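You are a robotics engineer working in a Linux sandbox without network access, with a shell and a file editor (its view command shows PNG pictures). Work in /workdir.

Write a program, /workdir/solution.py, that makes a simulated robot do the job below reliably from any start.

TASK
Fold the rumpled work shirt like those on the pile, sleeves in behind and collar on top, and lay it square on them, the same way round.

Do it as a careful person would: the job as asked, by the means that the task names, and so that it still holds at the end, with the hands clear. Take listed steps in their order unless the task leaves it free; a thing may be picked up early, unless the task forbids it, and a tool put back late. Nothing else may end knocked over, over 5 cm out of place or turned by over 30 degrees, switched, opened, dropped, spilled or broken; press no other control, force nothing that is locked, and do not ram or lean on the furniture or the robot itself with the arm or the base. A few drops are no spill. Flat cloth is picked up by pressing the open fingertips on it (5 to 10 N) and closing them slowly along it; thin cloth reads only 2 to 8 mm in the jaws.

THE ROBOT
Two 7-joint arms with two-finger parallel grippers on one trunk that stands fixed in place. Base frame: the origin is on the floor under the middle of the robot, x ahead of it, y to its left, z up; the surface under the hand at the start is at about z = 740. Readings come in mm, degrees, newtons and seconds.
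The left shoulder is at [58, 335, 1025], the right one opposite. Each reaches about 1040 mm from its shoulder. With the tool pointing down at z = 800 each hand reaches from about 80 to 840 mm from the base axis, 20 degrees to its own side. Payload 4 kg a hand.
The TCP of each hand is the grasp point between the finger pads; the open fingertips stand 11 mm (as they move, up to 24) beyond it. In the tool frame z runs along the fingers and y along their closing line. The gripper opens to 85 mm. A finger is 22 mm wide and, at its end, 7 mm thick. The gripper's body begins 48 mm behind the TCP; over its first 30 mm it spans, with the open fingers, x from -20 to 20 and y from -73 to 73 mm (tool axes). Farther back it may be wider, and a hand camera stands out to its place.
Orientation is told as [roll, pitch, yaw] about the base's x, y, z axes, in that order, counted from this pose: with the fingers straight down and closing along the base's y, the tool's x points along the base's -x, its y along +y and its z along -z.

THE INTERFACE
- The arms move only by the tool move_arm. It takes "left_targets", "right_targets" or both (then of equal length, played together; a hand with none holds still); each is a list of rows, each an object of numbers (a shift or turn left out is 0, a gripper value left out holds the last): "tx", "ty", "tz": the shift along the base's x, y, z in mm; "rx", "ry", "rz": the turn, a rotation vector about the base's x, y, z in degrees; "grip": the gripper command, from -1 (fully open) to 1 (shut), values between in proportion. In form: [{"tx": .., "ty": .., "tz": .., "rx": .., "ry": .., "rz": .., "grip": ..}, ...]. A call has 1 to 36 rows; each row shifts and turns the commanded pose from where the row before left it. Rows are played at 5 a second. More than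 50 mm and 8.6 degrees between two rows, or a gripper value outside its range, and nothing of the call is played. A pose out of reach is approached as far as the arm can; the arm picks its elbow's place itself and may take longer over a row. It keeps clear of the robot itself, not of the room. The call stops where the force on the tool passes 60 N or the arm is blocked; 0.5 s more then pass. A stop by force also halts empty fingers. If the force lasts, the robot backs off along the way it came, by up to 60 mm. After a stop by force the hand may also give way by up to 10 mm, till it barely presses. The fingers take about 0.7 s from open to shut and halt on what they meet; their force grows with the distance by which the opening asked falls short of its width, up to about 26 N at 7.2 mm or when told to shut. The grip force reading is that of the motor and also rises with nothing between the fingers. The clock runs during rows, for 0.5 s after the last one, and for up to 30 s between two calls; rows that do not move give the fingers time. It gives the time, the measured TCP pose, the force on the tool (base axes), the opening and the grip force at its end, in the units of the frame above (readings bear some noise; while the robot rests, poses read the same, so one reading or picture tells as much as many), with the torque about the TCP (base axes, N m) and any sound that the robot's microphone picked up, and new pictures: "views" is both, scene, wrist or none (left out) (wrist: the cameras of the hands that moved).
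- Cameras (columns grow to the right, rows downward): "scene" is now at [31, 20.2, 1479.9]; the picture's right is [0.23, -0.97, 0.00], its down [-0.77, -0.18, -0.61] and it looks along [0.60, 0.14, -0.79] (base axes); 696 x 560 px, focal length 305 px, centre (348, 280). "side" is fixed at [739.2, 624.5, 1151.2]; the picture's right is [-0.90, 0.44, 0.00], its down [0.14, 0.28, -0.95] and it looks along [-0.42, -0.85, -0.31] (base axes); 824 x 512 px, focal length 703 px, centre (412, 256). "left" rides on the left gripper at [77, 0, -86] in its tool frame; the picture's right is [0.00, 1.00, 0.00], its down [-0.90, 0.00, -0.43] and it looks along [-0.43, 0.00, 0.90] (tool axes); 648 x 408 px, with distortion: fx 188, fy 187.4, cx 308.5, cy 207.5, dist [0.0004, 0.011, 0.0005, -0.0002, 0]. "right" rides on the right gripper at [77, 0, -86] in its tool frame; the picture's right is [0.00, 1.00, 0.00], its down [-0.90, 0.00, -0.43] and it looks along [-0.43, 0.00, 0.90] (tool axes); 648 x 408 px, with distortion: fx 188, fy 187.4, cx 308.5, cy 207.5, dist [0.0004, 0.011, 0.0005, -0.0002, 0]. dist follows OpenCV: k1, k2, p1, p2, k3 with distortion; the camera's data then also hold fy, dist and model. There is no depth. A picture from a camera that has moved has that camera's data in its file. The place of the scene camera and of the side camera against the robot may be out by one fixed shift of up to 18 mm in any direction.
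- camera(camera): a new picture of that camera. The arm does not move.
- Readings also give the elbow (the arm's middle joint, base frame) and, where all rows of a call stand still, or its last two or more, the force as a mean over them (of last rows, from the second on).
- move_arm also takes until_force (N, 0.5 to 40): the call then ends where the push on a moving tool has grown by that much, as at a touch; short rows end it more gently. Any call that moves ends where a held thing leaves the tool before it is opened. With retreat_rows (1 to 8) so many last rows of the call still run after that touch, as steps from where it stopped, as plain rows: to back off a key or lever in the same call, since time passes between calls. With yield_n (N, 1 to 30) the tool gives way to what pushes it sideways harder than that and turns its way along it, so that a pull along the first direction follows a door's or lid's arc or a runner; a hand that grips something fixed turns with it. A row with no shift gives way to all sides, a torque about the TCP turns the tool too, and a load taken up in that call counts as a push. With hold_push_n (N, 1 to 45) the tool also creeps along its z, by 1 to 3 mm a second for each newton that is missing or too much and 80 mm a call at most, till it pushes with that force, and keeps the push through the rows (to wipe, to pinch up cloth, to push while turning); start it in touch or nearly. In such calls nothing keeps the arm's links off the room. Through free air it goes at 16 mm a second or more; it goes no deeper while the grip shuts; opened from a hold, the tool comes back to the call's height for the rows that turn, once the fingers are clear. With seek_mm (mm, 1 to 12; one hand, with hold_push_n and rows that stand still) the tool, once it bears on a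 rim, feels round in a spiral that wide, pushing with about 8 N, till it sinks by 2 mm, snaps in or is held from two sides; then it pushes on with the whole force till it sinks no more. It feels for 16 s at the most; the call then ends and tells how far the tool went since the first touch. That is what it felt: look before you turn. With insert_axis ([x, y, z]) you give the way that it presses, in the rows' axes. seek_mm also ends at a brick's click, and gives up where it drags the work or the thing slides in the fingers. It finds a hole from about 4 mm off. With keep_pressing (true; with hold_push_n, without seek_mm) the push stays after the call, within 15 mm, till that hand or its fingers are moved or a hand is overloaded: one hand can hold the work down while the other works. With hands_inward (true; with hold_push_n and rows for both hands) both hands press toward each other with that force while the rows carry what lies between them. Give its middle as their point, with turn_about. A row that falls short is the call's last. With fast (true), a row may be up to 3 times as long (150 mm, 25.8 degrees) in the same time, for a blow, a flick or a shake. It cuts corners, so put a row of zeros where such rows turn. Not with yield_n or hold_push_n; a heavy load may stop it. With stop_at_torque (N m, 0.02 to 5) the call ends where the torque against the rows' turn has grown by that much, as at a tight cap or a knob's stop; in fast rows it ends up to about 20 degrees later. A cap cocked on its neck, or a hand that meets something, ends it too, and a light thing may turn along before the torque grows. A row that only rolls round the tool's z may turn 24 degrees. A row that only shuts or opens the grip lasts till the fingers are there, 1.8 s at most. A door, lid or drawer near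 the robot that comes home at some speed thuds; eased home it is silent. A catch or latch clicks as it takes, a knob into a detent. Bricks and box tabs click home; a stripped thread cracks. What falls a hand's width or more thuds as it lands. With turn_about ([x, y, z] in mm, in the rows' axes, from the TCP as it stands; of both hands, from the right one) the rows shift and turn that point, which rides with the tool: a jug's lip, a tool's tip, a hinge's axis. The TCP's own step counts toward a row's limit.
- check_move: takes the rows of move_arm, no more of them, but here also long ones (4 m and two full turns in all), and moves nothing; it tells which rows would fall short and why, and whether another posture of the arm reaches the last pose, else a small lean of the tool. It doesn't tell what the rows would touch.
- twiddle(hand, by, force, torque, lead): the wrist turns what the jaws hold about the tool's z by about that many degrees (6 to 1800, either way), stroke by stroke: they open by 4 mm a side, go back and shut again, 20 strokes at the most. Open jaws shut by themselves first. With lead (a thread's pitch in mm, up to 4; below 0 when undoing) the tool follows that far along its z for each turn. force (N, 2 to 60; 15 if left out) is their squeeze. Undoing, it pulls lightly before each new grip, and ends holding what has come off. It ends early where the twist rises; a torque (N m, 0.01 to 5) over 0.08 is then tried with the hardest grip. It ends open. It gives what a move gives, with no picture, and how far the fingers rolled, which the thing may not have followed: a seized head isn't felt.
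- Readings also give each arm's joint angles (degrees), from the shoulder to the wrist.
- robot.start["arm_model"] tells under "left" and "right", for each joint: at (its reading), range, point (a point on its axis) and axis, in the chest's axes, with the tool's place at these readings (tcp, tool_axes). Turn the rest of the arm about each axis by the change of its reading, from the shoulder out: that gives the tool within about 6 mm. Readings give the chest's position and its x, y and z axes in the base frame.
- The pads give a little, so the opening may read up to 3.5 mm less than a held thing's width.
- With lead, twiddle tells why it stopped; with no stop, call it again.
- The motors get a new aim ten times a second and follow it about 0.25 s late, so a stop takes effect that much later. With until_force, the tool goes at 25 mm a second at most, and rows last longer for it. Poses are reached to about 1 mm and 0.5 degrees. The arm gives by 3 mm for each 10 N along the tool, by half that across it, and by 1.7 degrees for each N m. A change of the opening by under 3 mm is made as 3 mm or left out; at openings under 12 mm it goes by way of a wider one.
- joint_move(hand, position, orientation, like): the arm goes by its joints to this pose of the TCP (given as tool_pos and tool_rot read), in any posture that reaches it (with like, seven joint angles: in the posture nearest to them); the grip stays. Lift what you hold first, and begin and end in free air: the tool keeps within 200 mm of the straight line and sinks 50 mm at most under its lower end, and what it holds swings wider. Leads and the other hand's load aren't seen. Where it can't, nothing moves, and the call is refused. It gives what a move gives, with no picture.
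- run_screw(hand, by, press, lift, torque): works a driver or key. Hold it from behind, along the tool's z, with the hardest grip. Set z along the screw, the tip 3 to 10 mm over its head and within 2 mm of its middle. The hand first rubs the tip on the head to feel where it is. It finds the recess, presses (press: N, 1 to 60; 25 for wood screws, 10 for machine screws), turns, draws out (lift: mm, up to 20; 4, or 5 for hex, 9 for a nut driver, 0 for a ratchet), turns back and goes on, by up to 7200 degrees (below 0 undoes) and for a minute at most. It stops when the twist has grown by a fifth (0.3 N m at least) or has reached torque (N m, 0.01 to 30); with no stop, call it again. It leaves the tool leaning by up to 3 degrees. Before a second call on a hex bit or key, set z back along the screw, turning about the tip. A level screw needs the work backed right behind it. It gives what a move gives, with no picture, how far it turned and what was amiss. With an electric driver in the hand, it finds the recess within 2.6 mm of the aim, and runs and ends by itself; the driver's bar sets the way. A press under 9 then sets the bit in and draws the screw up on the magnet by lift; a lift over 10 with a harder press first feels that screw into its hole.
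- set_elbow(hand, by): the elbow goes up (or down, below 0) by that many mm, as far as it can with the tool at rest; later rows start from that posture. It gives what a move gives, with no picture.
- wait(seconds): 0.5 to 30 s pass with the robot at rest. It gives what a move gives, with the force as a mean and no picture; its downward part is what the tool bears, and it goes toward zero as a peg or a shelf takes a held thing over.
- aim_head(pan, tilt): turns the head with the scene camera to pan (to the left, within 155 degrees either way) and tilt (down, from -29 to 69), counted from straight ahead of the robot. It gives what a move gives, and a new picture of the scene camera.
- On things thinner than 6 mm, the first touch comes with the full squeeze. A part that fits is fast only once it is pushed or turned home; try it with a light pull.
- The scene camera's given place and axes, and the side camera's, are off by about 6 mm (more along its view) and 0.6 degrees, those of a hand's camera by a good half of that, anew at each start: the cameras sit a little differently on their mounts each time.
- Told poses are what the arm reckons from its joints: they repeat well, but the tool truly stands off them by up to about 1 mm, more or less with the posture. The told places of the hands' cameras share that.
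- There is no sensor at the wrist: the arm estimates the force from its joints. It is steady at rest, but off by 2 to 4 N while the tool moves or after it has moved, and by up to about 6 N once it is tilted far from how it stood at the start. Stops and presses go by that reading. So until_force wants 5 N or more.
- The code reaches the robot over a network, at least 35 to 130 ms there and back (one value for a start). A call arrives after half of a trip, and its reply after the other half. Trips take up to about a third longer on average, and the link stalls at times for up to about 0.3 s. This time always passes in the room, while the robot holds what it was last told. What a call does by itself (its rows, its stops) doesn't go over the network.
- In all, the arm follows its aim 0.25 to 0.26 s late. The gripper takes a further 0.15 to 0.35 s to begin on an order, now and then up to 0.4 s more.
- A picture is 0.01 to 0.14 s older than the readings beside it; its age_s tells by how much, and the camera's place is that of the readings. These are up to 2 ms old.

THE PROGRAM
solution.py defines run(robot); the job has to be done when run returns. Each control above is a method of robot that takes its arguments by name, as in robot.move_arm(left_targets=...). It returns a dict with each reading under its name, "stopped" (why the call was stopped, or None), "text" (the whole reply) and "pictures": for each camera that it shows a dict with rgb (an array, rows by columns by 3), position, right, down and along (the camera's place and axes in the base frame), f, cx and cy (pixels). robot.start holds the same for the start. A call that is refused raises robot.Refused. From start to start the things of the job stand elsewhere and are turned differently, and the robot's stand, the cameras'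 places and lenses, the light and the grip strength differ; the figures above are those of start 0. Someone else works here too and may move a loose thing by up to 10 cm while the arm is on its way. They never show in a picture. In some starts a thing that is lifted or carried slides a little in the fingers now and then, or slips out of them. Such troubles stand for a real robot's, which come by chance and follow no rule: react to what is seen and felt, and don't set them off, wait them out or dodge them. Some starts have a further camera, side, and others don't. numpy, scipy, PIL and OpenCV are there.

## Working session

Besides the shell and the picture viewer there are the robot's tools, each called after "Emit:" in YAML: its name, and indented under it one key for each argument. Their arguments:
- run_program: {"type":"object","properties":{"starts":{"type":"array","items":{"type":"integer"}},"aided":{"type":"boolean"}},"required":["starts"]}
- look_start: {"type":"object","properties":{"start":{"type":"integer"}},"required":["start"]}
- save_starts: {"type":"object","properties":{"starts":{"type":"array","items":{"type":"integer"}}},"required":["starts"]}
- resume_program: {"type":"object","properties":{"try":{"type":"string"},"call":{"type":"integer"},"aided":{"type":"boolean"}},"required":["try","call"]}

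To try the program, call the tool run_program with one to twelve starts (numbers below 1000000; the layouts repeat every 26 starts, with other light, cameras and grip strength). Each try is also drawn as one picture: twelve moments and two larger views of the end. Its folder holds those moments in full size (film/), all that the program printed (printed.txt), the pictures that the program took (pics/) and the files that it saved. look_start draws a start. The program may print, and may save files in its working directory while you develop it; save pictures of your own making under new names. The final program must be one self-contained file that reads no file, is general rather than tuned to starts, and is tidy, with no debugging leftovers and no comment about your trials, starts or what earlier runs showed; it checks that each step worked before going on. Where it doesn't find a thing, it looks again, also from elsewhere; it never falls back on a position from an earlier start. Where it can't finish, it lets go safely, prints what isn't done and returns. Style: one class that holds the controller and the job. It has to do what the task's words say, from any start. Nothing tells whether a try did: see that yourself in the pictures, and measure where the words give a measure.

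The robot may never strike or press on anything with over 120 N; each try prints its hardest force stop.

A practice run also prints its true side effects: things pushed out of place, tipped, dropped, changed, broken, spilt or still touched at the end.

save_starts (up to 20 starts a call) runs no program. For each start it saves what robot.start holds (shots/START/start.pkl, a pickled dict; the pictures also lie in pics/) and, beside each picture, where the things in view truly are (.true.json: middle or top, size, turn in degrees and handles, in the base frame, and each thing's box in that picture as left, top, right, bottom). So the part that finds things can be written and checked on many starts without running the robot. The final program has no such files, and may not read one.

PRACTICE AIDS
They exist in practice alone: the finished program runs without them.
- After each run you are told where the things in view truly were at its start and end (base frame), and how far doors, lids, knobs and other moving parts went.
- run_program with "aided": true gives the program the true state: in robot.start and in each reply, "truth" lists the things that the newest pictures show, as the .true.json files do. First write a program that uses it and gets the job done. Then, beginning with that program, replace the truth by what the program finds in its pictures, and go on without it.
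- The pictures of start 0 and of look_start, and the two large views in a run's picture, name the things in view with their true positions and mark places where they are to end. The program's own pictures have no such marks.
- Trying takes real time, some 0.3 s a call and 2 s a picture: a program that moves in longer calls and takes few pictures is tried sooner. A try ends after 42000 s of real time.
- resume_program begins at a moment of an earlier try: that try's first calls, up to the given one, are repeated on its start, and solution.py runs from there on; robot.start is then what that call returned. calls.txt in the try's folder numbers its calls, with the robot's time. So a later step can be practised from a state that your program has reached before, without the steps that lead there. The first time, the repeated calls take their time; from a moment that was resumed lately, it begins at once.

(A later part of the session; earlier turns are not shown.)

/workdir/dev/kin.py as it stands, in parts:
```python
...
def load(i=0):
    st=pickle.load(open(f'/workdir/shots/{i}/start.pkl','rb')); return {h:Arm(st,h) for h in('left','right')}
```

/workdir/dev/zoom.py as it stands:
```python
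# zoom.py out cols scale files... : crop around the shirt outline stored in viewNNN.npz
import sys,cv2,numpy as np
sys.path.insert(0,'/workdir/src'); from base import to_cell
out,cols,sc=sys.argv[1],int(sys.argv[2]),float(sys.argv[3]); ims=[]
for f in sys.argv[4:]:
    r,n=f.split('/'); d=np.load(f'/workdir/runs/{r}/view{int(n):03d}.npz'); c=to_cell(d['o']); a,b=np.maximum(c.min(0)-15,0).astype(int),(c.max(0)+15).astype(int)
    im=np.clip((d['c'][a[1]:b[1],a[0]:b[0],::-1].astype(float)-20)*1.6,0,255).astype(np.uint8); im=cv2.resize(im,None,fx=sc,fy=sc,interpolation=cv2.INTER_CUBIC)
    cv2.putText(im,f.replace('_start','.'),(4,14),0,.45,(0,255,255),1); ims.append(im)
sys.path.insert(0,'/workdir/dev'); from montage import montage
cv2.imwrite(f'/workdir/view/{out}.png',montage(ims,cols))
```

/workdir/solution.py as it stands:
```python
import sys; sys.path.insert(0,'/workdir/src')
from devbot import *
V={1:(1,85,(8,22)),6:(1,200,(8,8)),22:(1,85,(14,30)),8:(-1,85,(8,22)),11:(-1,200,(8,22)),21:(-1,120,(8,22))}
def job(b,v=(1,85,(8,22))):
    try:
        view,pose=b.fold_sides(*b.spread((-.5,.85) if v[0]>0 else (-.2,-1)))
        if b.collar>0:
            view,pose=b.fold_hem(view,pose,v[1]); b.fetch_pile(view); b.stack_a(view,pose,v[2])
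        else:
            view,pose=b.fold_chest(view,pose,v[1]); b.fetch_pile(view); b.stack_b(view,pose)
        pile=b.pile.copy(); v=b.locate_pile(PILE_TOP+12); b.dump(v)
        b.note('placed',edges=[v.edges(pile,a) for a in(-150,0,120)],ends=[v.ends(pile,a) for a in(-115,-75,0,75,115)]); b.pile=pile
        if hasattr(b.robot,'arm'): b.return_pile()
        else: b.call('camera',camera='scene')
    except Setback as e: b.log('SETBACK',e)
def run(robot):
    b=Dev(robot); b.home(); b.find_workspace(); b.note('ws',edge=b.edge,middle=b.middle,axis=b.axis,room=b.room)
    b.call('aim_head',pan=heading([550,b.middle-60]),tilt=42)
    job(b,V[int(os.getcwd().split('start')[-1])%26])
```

View /workdir/view/z.png

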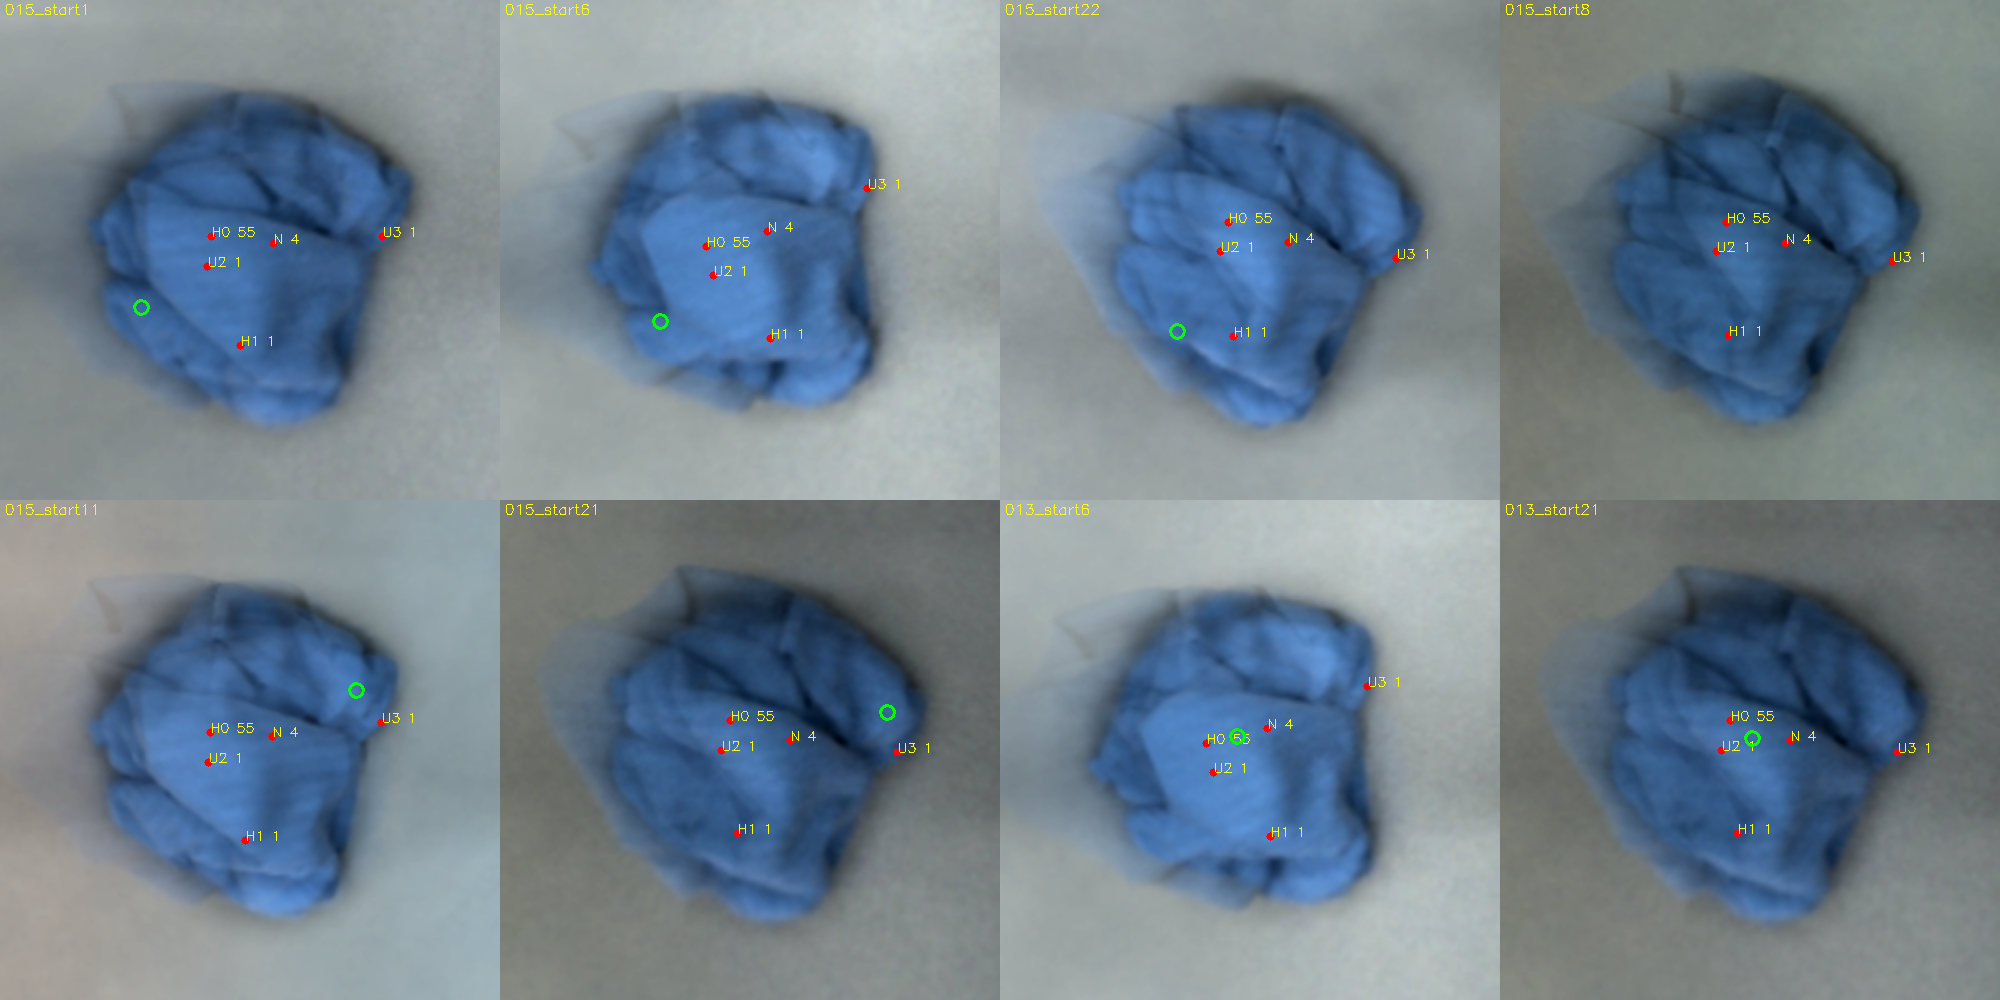

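```bash
cd /workdir && ls runs/013_start21/view* runs/013_start22/view* runs/015_start1/view* runs/015_start6/view* | tr '\n' ' '; python3 - <<'E'
import glob,subprocess
a=[]
for r in ['013_start6','013_start21','013_start22']:
    v=sorted(glob.glob(f'/workdir/runs/{r}/view*.npz'))
    a+=[f'{r}/{int(f[-7:-4])}' for f in v[2:7]]
print(a)
subprocess.run(['python3','dev/zoom.py','z','5','0.95']+a)
E
```

```text
runs/013_start21/view009.npz runs/013_start21/view019.npz runs/013_start21/view035.npz runs/013_start21/view045.npz runs/013_start21/view052.npz runs/013_start21/view061.npz runs/013_start21/view070.npz runs/013_start21/view094.npz runs/013_start22/view009.npz runs/013_start22/view018.npz runs/013_start22/view038.npz runs/013_start22/view051.npz runs/013_start22/view063.npz runs/013_start22/view073.npz runs/013_start22/view082.npz runs/013_start22/view109.npz runs/015_start1/view009.npz runs/015_start1/view018.npz runs/015_start1/view033.npz runs/015_start1/view045.npz runs/015_start1/view060.npz runs/015_start1/view070.npz runs/015_start1/view078.npz runs/015_start6/view009.npz runs/015_start6/view020.npz runs/015_start6/view035.npz runs/015_start6/view046.npz runs/015_start6/view061.npz ['013_start6/34', '013_start6/44', '013_start6/55', '013_start6/65', '013_start6/74', '013_start21/35', '013_start21/45', '013_start21/52', '013_start21/61', '013_start21/70', '013_start22/38', '013_start22/51', '013_start22/63', '013_start22/73', '013_start22/82']
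```

View /workdir/view/z.png

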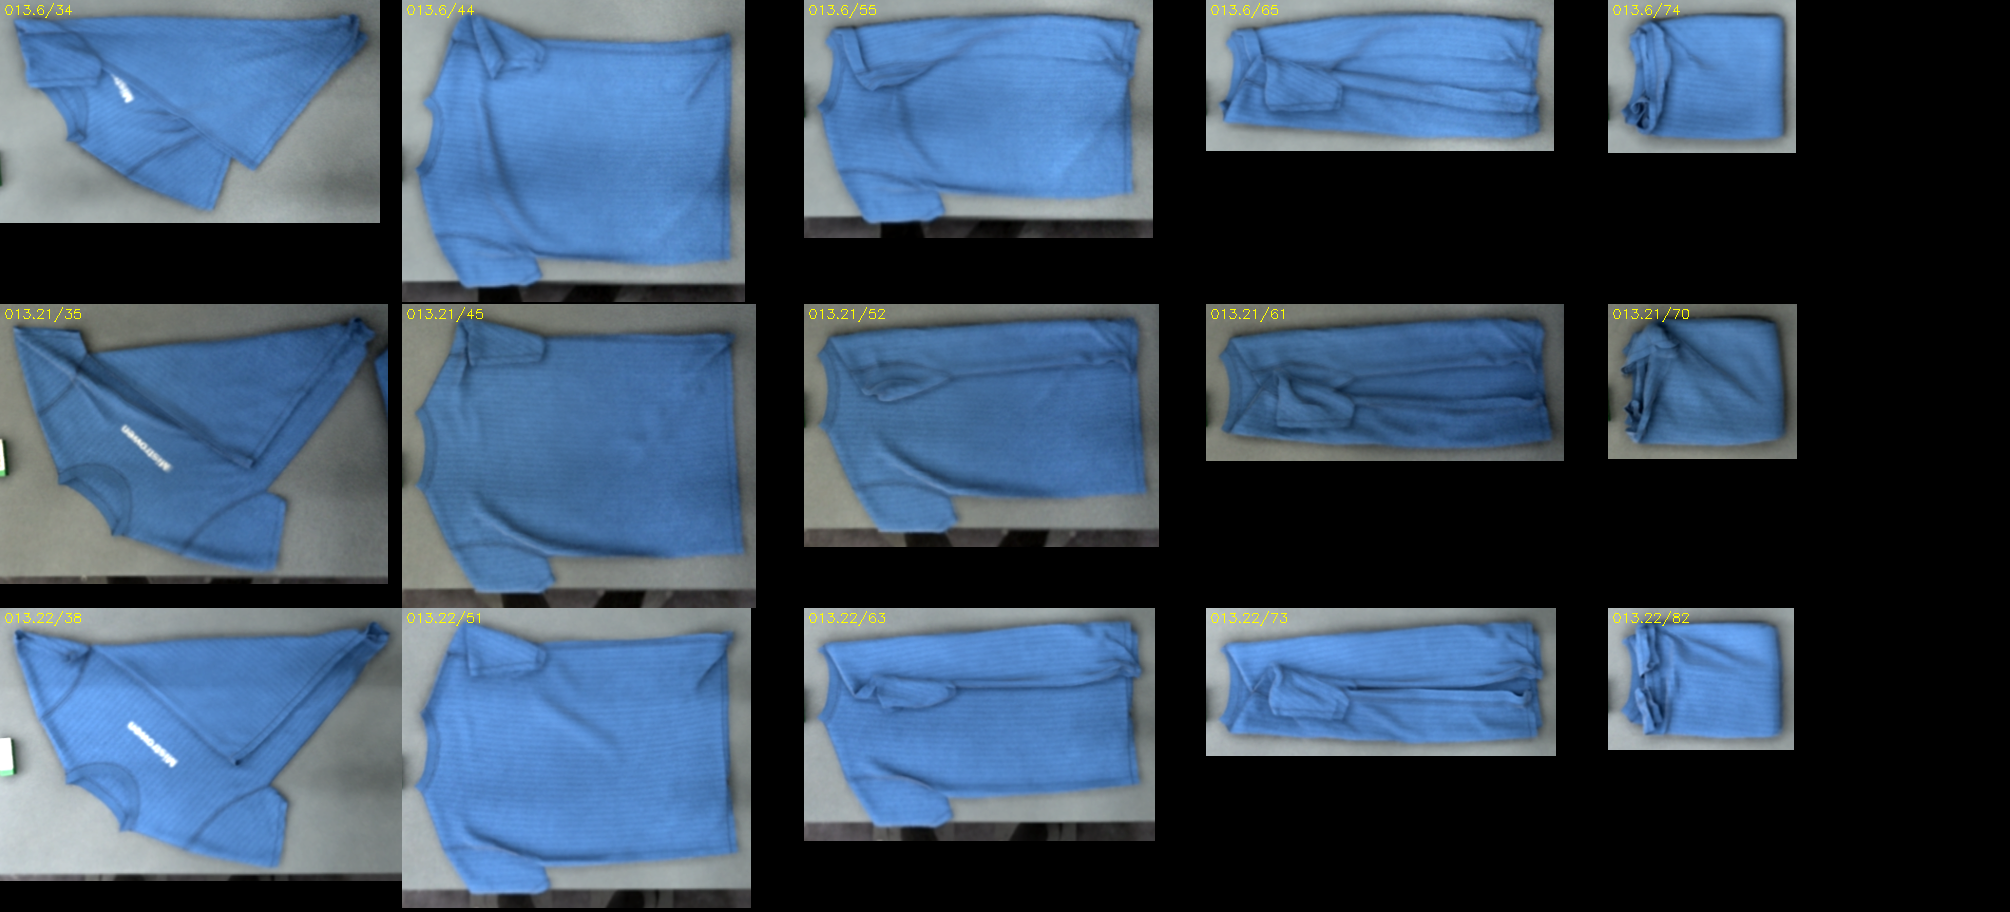

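```bash
cd /workdir && cat runs/015_start22/printed.txt | cut -c1-1500 | tail -20; python3 - <<'E'
import json,glob
f=glob.glob('/workdir/shots/22/pics/*scene*.true.json')[0]
d=json.load(open(f))
for t in (d if isinstance(d,list) else d.get('things',d)):
    if 'shirt' in t['name']: print(t)
E
ls runs/015_start22/pics/*true* | head -3; cat runs/015_start11/texts.txt | tail -30 | cut -c1-300; cat dev/mock2.py; cat dev/dry.py | head -80
```

```text
{'name': 'rumpled work shirt', 'centre': [666.0, -124.0, 785.0], 'corners': [[766.0, -103.0, 831.0], [626.0, -22.0, 741.0], [507.0, -140.0, 742.0], [683.0, -270.0, 741.0]], 'top_z': 873.0, 'own_corners': [[670.0, -113.0, 795.0], [579.0, -117.0, 741.0], [647.0, -106.0, 741.0], [641.0, -247.0, 741.0]], 'lies_open': 0.13, 'neck': [654.0, -161.0, 744.0], 'box': [311, 246, 378, 318]}
right_grip_force: 0.1
right_joint angles: [-23.6, 12.1, -6.6, 83.5, 1.1, 84.4, 16.9]
right_elbow: [138.0, -370.1, 1436.0]
left joints allow a turn about the tool's z of: [250.0, -150.0]
chest position: [0.1, -0.1, 1024.8]
chest axes: [[1.0, 0.0, 0.0], [0.0, 1.0, 0.0], [0.0, 0.0, 1.0]]
head pan, tilt: [0.7, 41.9]
#24
t: 73.4
left_tool_pos: [497.3, 422.8, 792.9]
left_tool_rot: [0.2, 0.2, -170.6]
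left_wrist_force: [1.0, -0.4, -2.5]
left_wrist_torque: [0.09, 0.2, -0.38]
left_width: 0.0
left_grip_force: 17.8
left_joint angles: [-7.4, 38.1, 7.2, 105.8, -7.9, 36.4, 10.1]
left_elbow: [316.8, 369.1, 1356.0]
right_tool_pos: [422.4, -364.1, 1052.5]
right_tool_rot: [-0.2, 0.1, 179.8]
right_wrist_force: [-2.0, -0.2, -1.4]
right_wrist_torque: [-0.04, -0.2, -0.01]
right_width: 85.3
right_grip_force: 0.0
right_joint angles: [-0.7, 8.0, 5.8, 96.7, -1.0, 75.3, 6.6]
right_elbow: [118.9, -335.8, 1441.0]
left joints allow a turn about the tool's z of: [230.0, -230.0]
chest position: [0.1, -0.1, 1024.8]
chest axes: [[1.0, 0.0, 0.0], [0.0, 1.0, 0.0], [0.0, 0.0, 1.0]]
head pan, tilt: [0.7, 41.9]
stopped in row 6 (left hand): the held thing left the tool; the commanded pose is now the measured one
"""kinematic dry run of the job with drawn shirt states: reach, joint limits, clearance between arms"""
import sys,os; sys.path[:0]=['/workdir/dev','/workdir/src','/workdir']
from mock import Mock,kin
from devbot import *
import solution
from dry import *
def segd(a,b,c,d):
    t=np.linspace(0,1,8)[:,None]; return np.linalg.norm((a+(b-a)*t)[:,None]-(c+(d-c)*t)[None],axis=-1).min()
class M(Mock):
    def caps(s,h):
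        p,R,P,_=s.arm[h].fk(s.q[h]); f=lambda *v:p+R@np.array(v,float); g=22+s.st[h+'_width']*.4
        return [(P[1],P[3],50),(P[3],P[5],46),(P[5],f(0,0,-120),46),(f(0,-g,-65),f(0,g,-65),22),(f(77,-10,-90),f(77,10,-90),22),(f(0,0,-50),f(0,0,10),14)]
    def move_arm(s,left_targets=None,right_targets=None,**kw):
        n=len(left_targets or right_targets); assert n<=36; text=''; best=(1e9,)
        for k in range(n):
            r=super().move_arm(left_targets and left_targets[k:k+1],right_targets and right_targets[k:k+1],**kw); s.st['t']-=.6
            if r['text'] and not text: text=f'row {k} '+r['text']
            A,B=s.caps('left'),s.caps('right')
            best=min(best,min((segd(a[0],a[1],b[0],b[1])-a[2]-b[2],k,i,j) for i,a in enumerate(A) for j,b in enumerate(B)))
        if best[0]<45: text+=f'CLOSE {best[0]:.0f} {best[1:]}\n'
        j7=max(abs(s.q[h][k]) for h in s.q for k in(0,2,4,6))
        if j7>150: text+=f'CLOSE j7 {j7:.0f}\n'
        return s.out(.6,text)
for i in (map(int,sys.argv[1:]) if sys.argv[1:] else LAY):
    d=f'/tmp/mock_start{i}'; os.makedirs(d,exist_ok=True); os.chdir(d)
    if os.path.exists('log.txt'): os.remove('log.txt')
    m=M(i); b=D(m); b.setup(i)
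    solution.job(b); print('==',i,'t',round(m.st['t']),'middle',round(b.middle),flush=True); os.system("grep -E 'reach|CLOSE|SETB' log.txt | sed 's/ w[0-9.]* / /g; s/ F0//g' | cut -c1-230")
import sys; sys.path[:0]=['/workdir/src']
from devbot import *
import base,os
LAY={1:(322,392,(676,-653,8)),3:(362,442,(688,-643,-11)),6:(270,242,(572,-747,16)),8:(220,392,(534,-698,17)),10:(270,940,(540,-139,7)),18:(322,880,(599,-58,-2)),22:(366,342,(640,-737,-10)),21:(268,342,(624,-582,14)),5:(220,792,(503,-158,-16)),11:(220,442,(457,-483,10)),25:(270,742,(573,-236,22)),20:(318,292,(612,-725,-8))}
class D(Dev):
    def draw(s,poly,text=None):
        m=region(poly); c=np.full(m.shape+(3,),110,np.float32); c[m]=(55,95,150); b=m*np.float32(1)
        if text is not None:
            t=region(text); c[t]=200; b[t]=0
        return View(c,b,outlines(m,100)[0])
    def survey(s,*a):
        s.scan({"left": s.middle + 210, "right": s.middle - 210}); s.k+=1; c=s.want; P=(s.axis,s.middle-330*c,90*c); S=whole(SHIRT)*[1,657/640]; x=s.edge+240
        box=lambda x0,x1,y0,y1:[(x0,y0),(x1,y0),(x1,y1),(x0,y1)]
        if s.k==1: return s.draw(np.array(box(x-110,x+110,s.middle-110,s.middle+110)))
        if s.k==2: y=min(s.middle+280,600); return s.draw(np.array([(x,y+20),(x-60,y-300),(x,y-560),(x+60,y-300)]))
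        if s.k==3:
            far=min(s.edge+530,850); h=np.array([far,s.middle-360]); p=np.array([0,0,139.]); p[:2]=h-place(p,(-240,0))
            m=lambda q:q*[1,c]+[0,s.middle*(1-c)]
            return s.draw(m(place(p,np.vstack([SHIRT[1:]*[-1,1],SHIRT[:4:-1],[(300,480)]]))),m(place(p,box(-60,60,460,480))))
        if s.k==5: S[:,0]=np.minimum(S[:,0]*c,FOLD)*c
        if s.k>=6: S[:,0]=np.clip(S[:,0],-FOLD,FOLD)
        if s.k==7:
            S[:,1]=np.maximum(S[:,1],312); e=place(s.pile,whole(FOLDED))[:,1].max()
            P=(s.axis,min(s.middle-330,max(300,e+345)-620),90) if c>0 else (s.axis,min(s.middle+250,max(220,e+330))-596,90)
        return s.draw(place(P,S))
    def shirt_in(s,c,b): x,y=s.edge+220,s.middle-170; return s.draw(np.array([(x,y),(x-60,y+300),(x+60,y+300)]))
    def locate_pile(s,*a):
        y=s.pile[1]
        if s.tip("left")[1] < y + 560: s.glide({"left": [[450, max(y + 600, 250), 1075]]}, step=120, ease=0, yaws={"left": 180.0})
        s.scan({"right": max(y, -640.0)}); return s.draw(place(s.pile,whole(FOLDED)))
    def dump(s,v): pass
    def check_hold(s): pass
    def call(s,control,**k):
        if 'views' in k: k['views']='none'
        if control=='camera': return {'pictures':{'right':None}}
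        r=dict(super().call(control,**k)); r['pictures']={'left':None,'right':None}
        s.log('        J',*[np.round(s.state[h+'_joint angles']).astype(int).tolist() for h in HANDS],'swivel',*[round(s.swivel(h)) for h in HANDS])
        open('texts.txt','a').write(f"#{s.n}\n{r['text']}\n")
        return r
    def setup(b,i):
        base.top_view=lambda *a:(0,0)
        b.k=0; b.home(); b.edge,left,pile=LAY[i]; b.pile=np.array(pile,float)
        right=place(b.pile,whole(FOLDED))[:,1].max()+8; b.room=left-right
        b.middle=float(np.clip(100,min(right+380,(left+right)/2),max(left-380,(left+right)/2))); b.axis=float(np.clip(b.edge+325,555,660)); b.want=int(os.environ.get('C',1))ls: cannot access 'runs/015_start22/pics/*true*': No such file or directory
```

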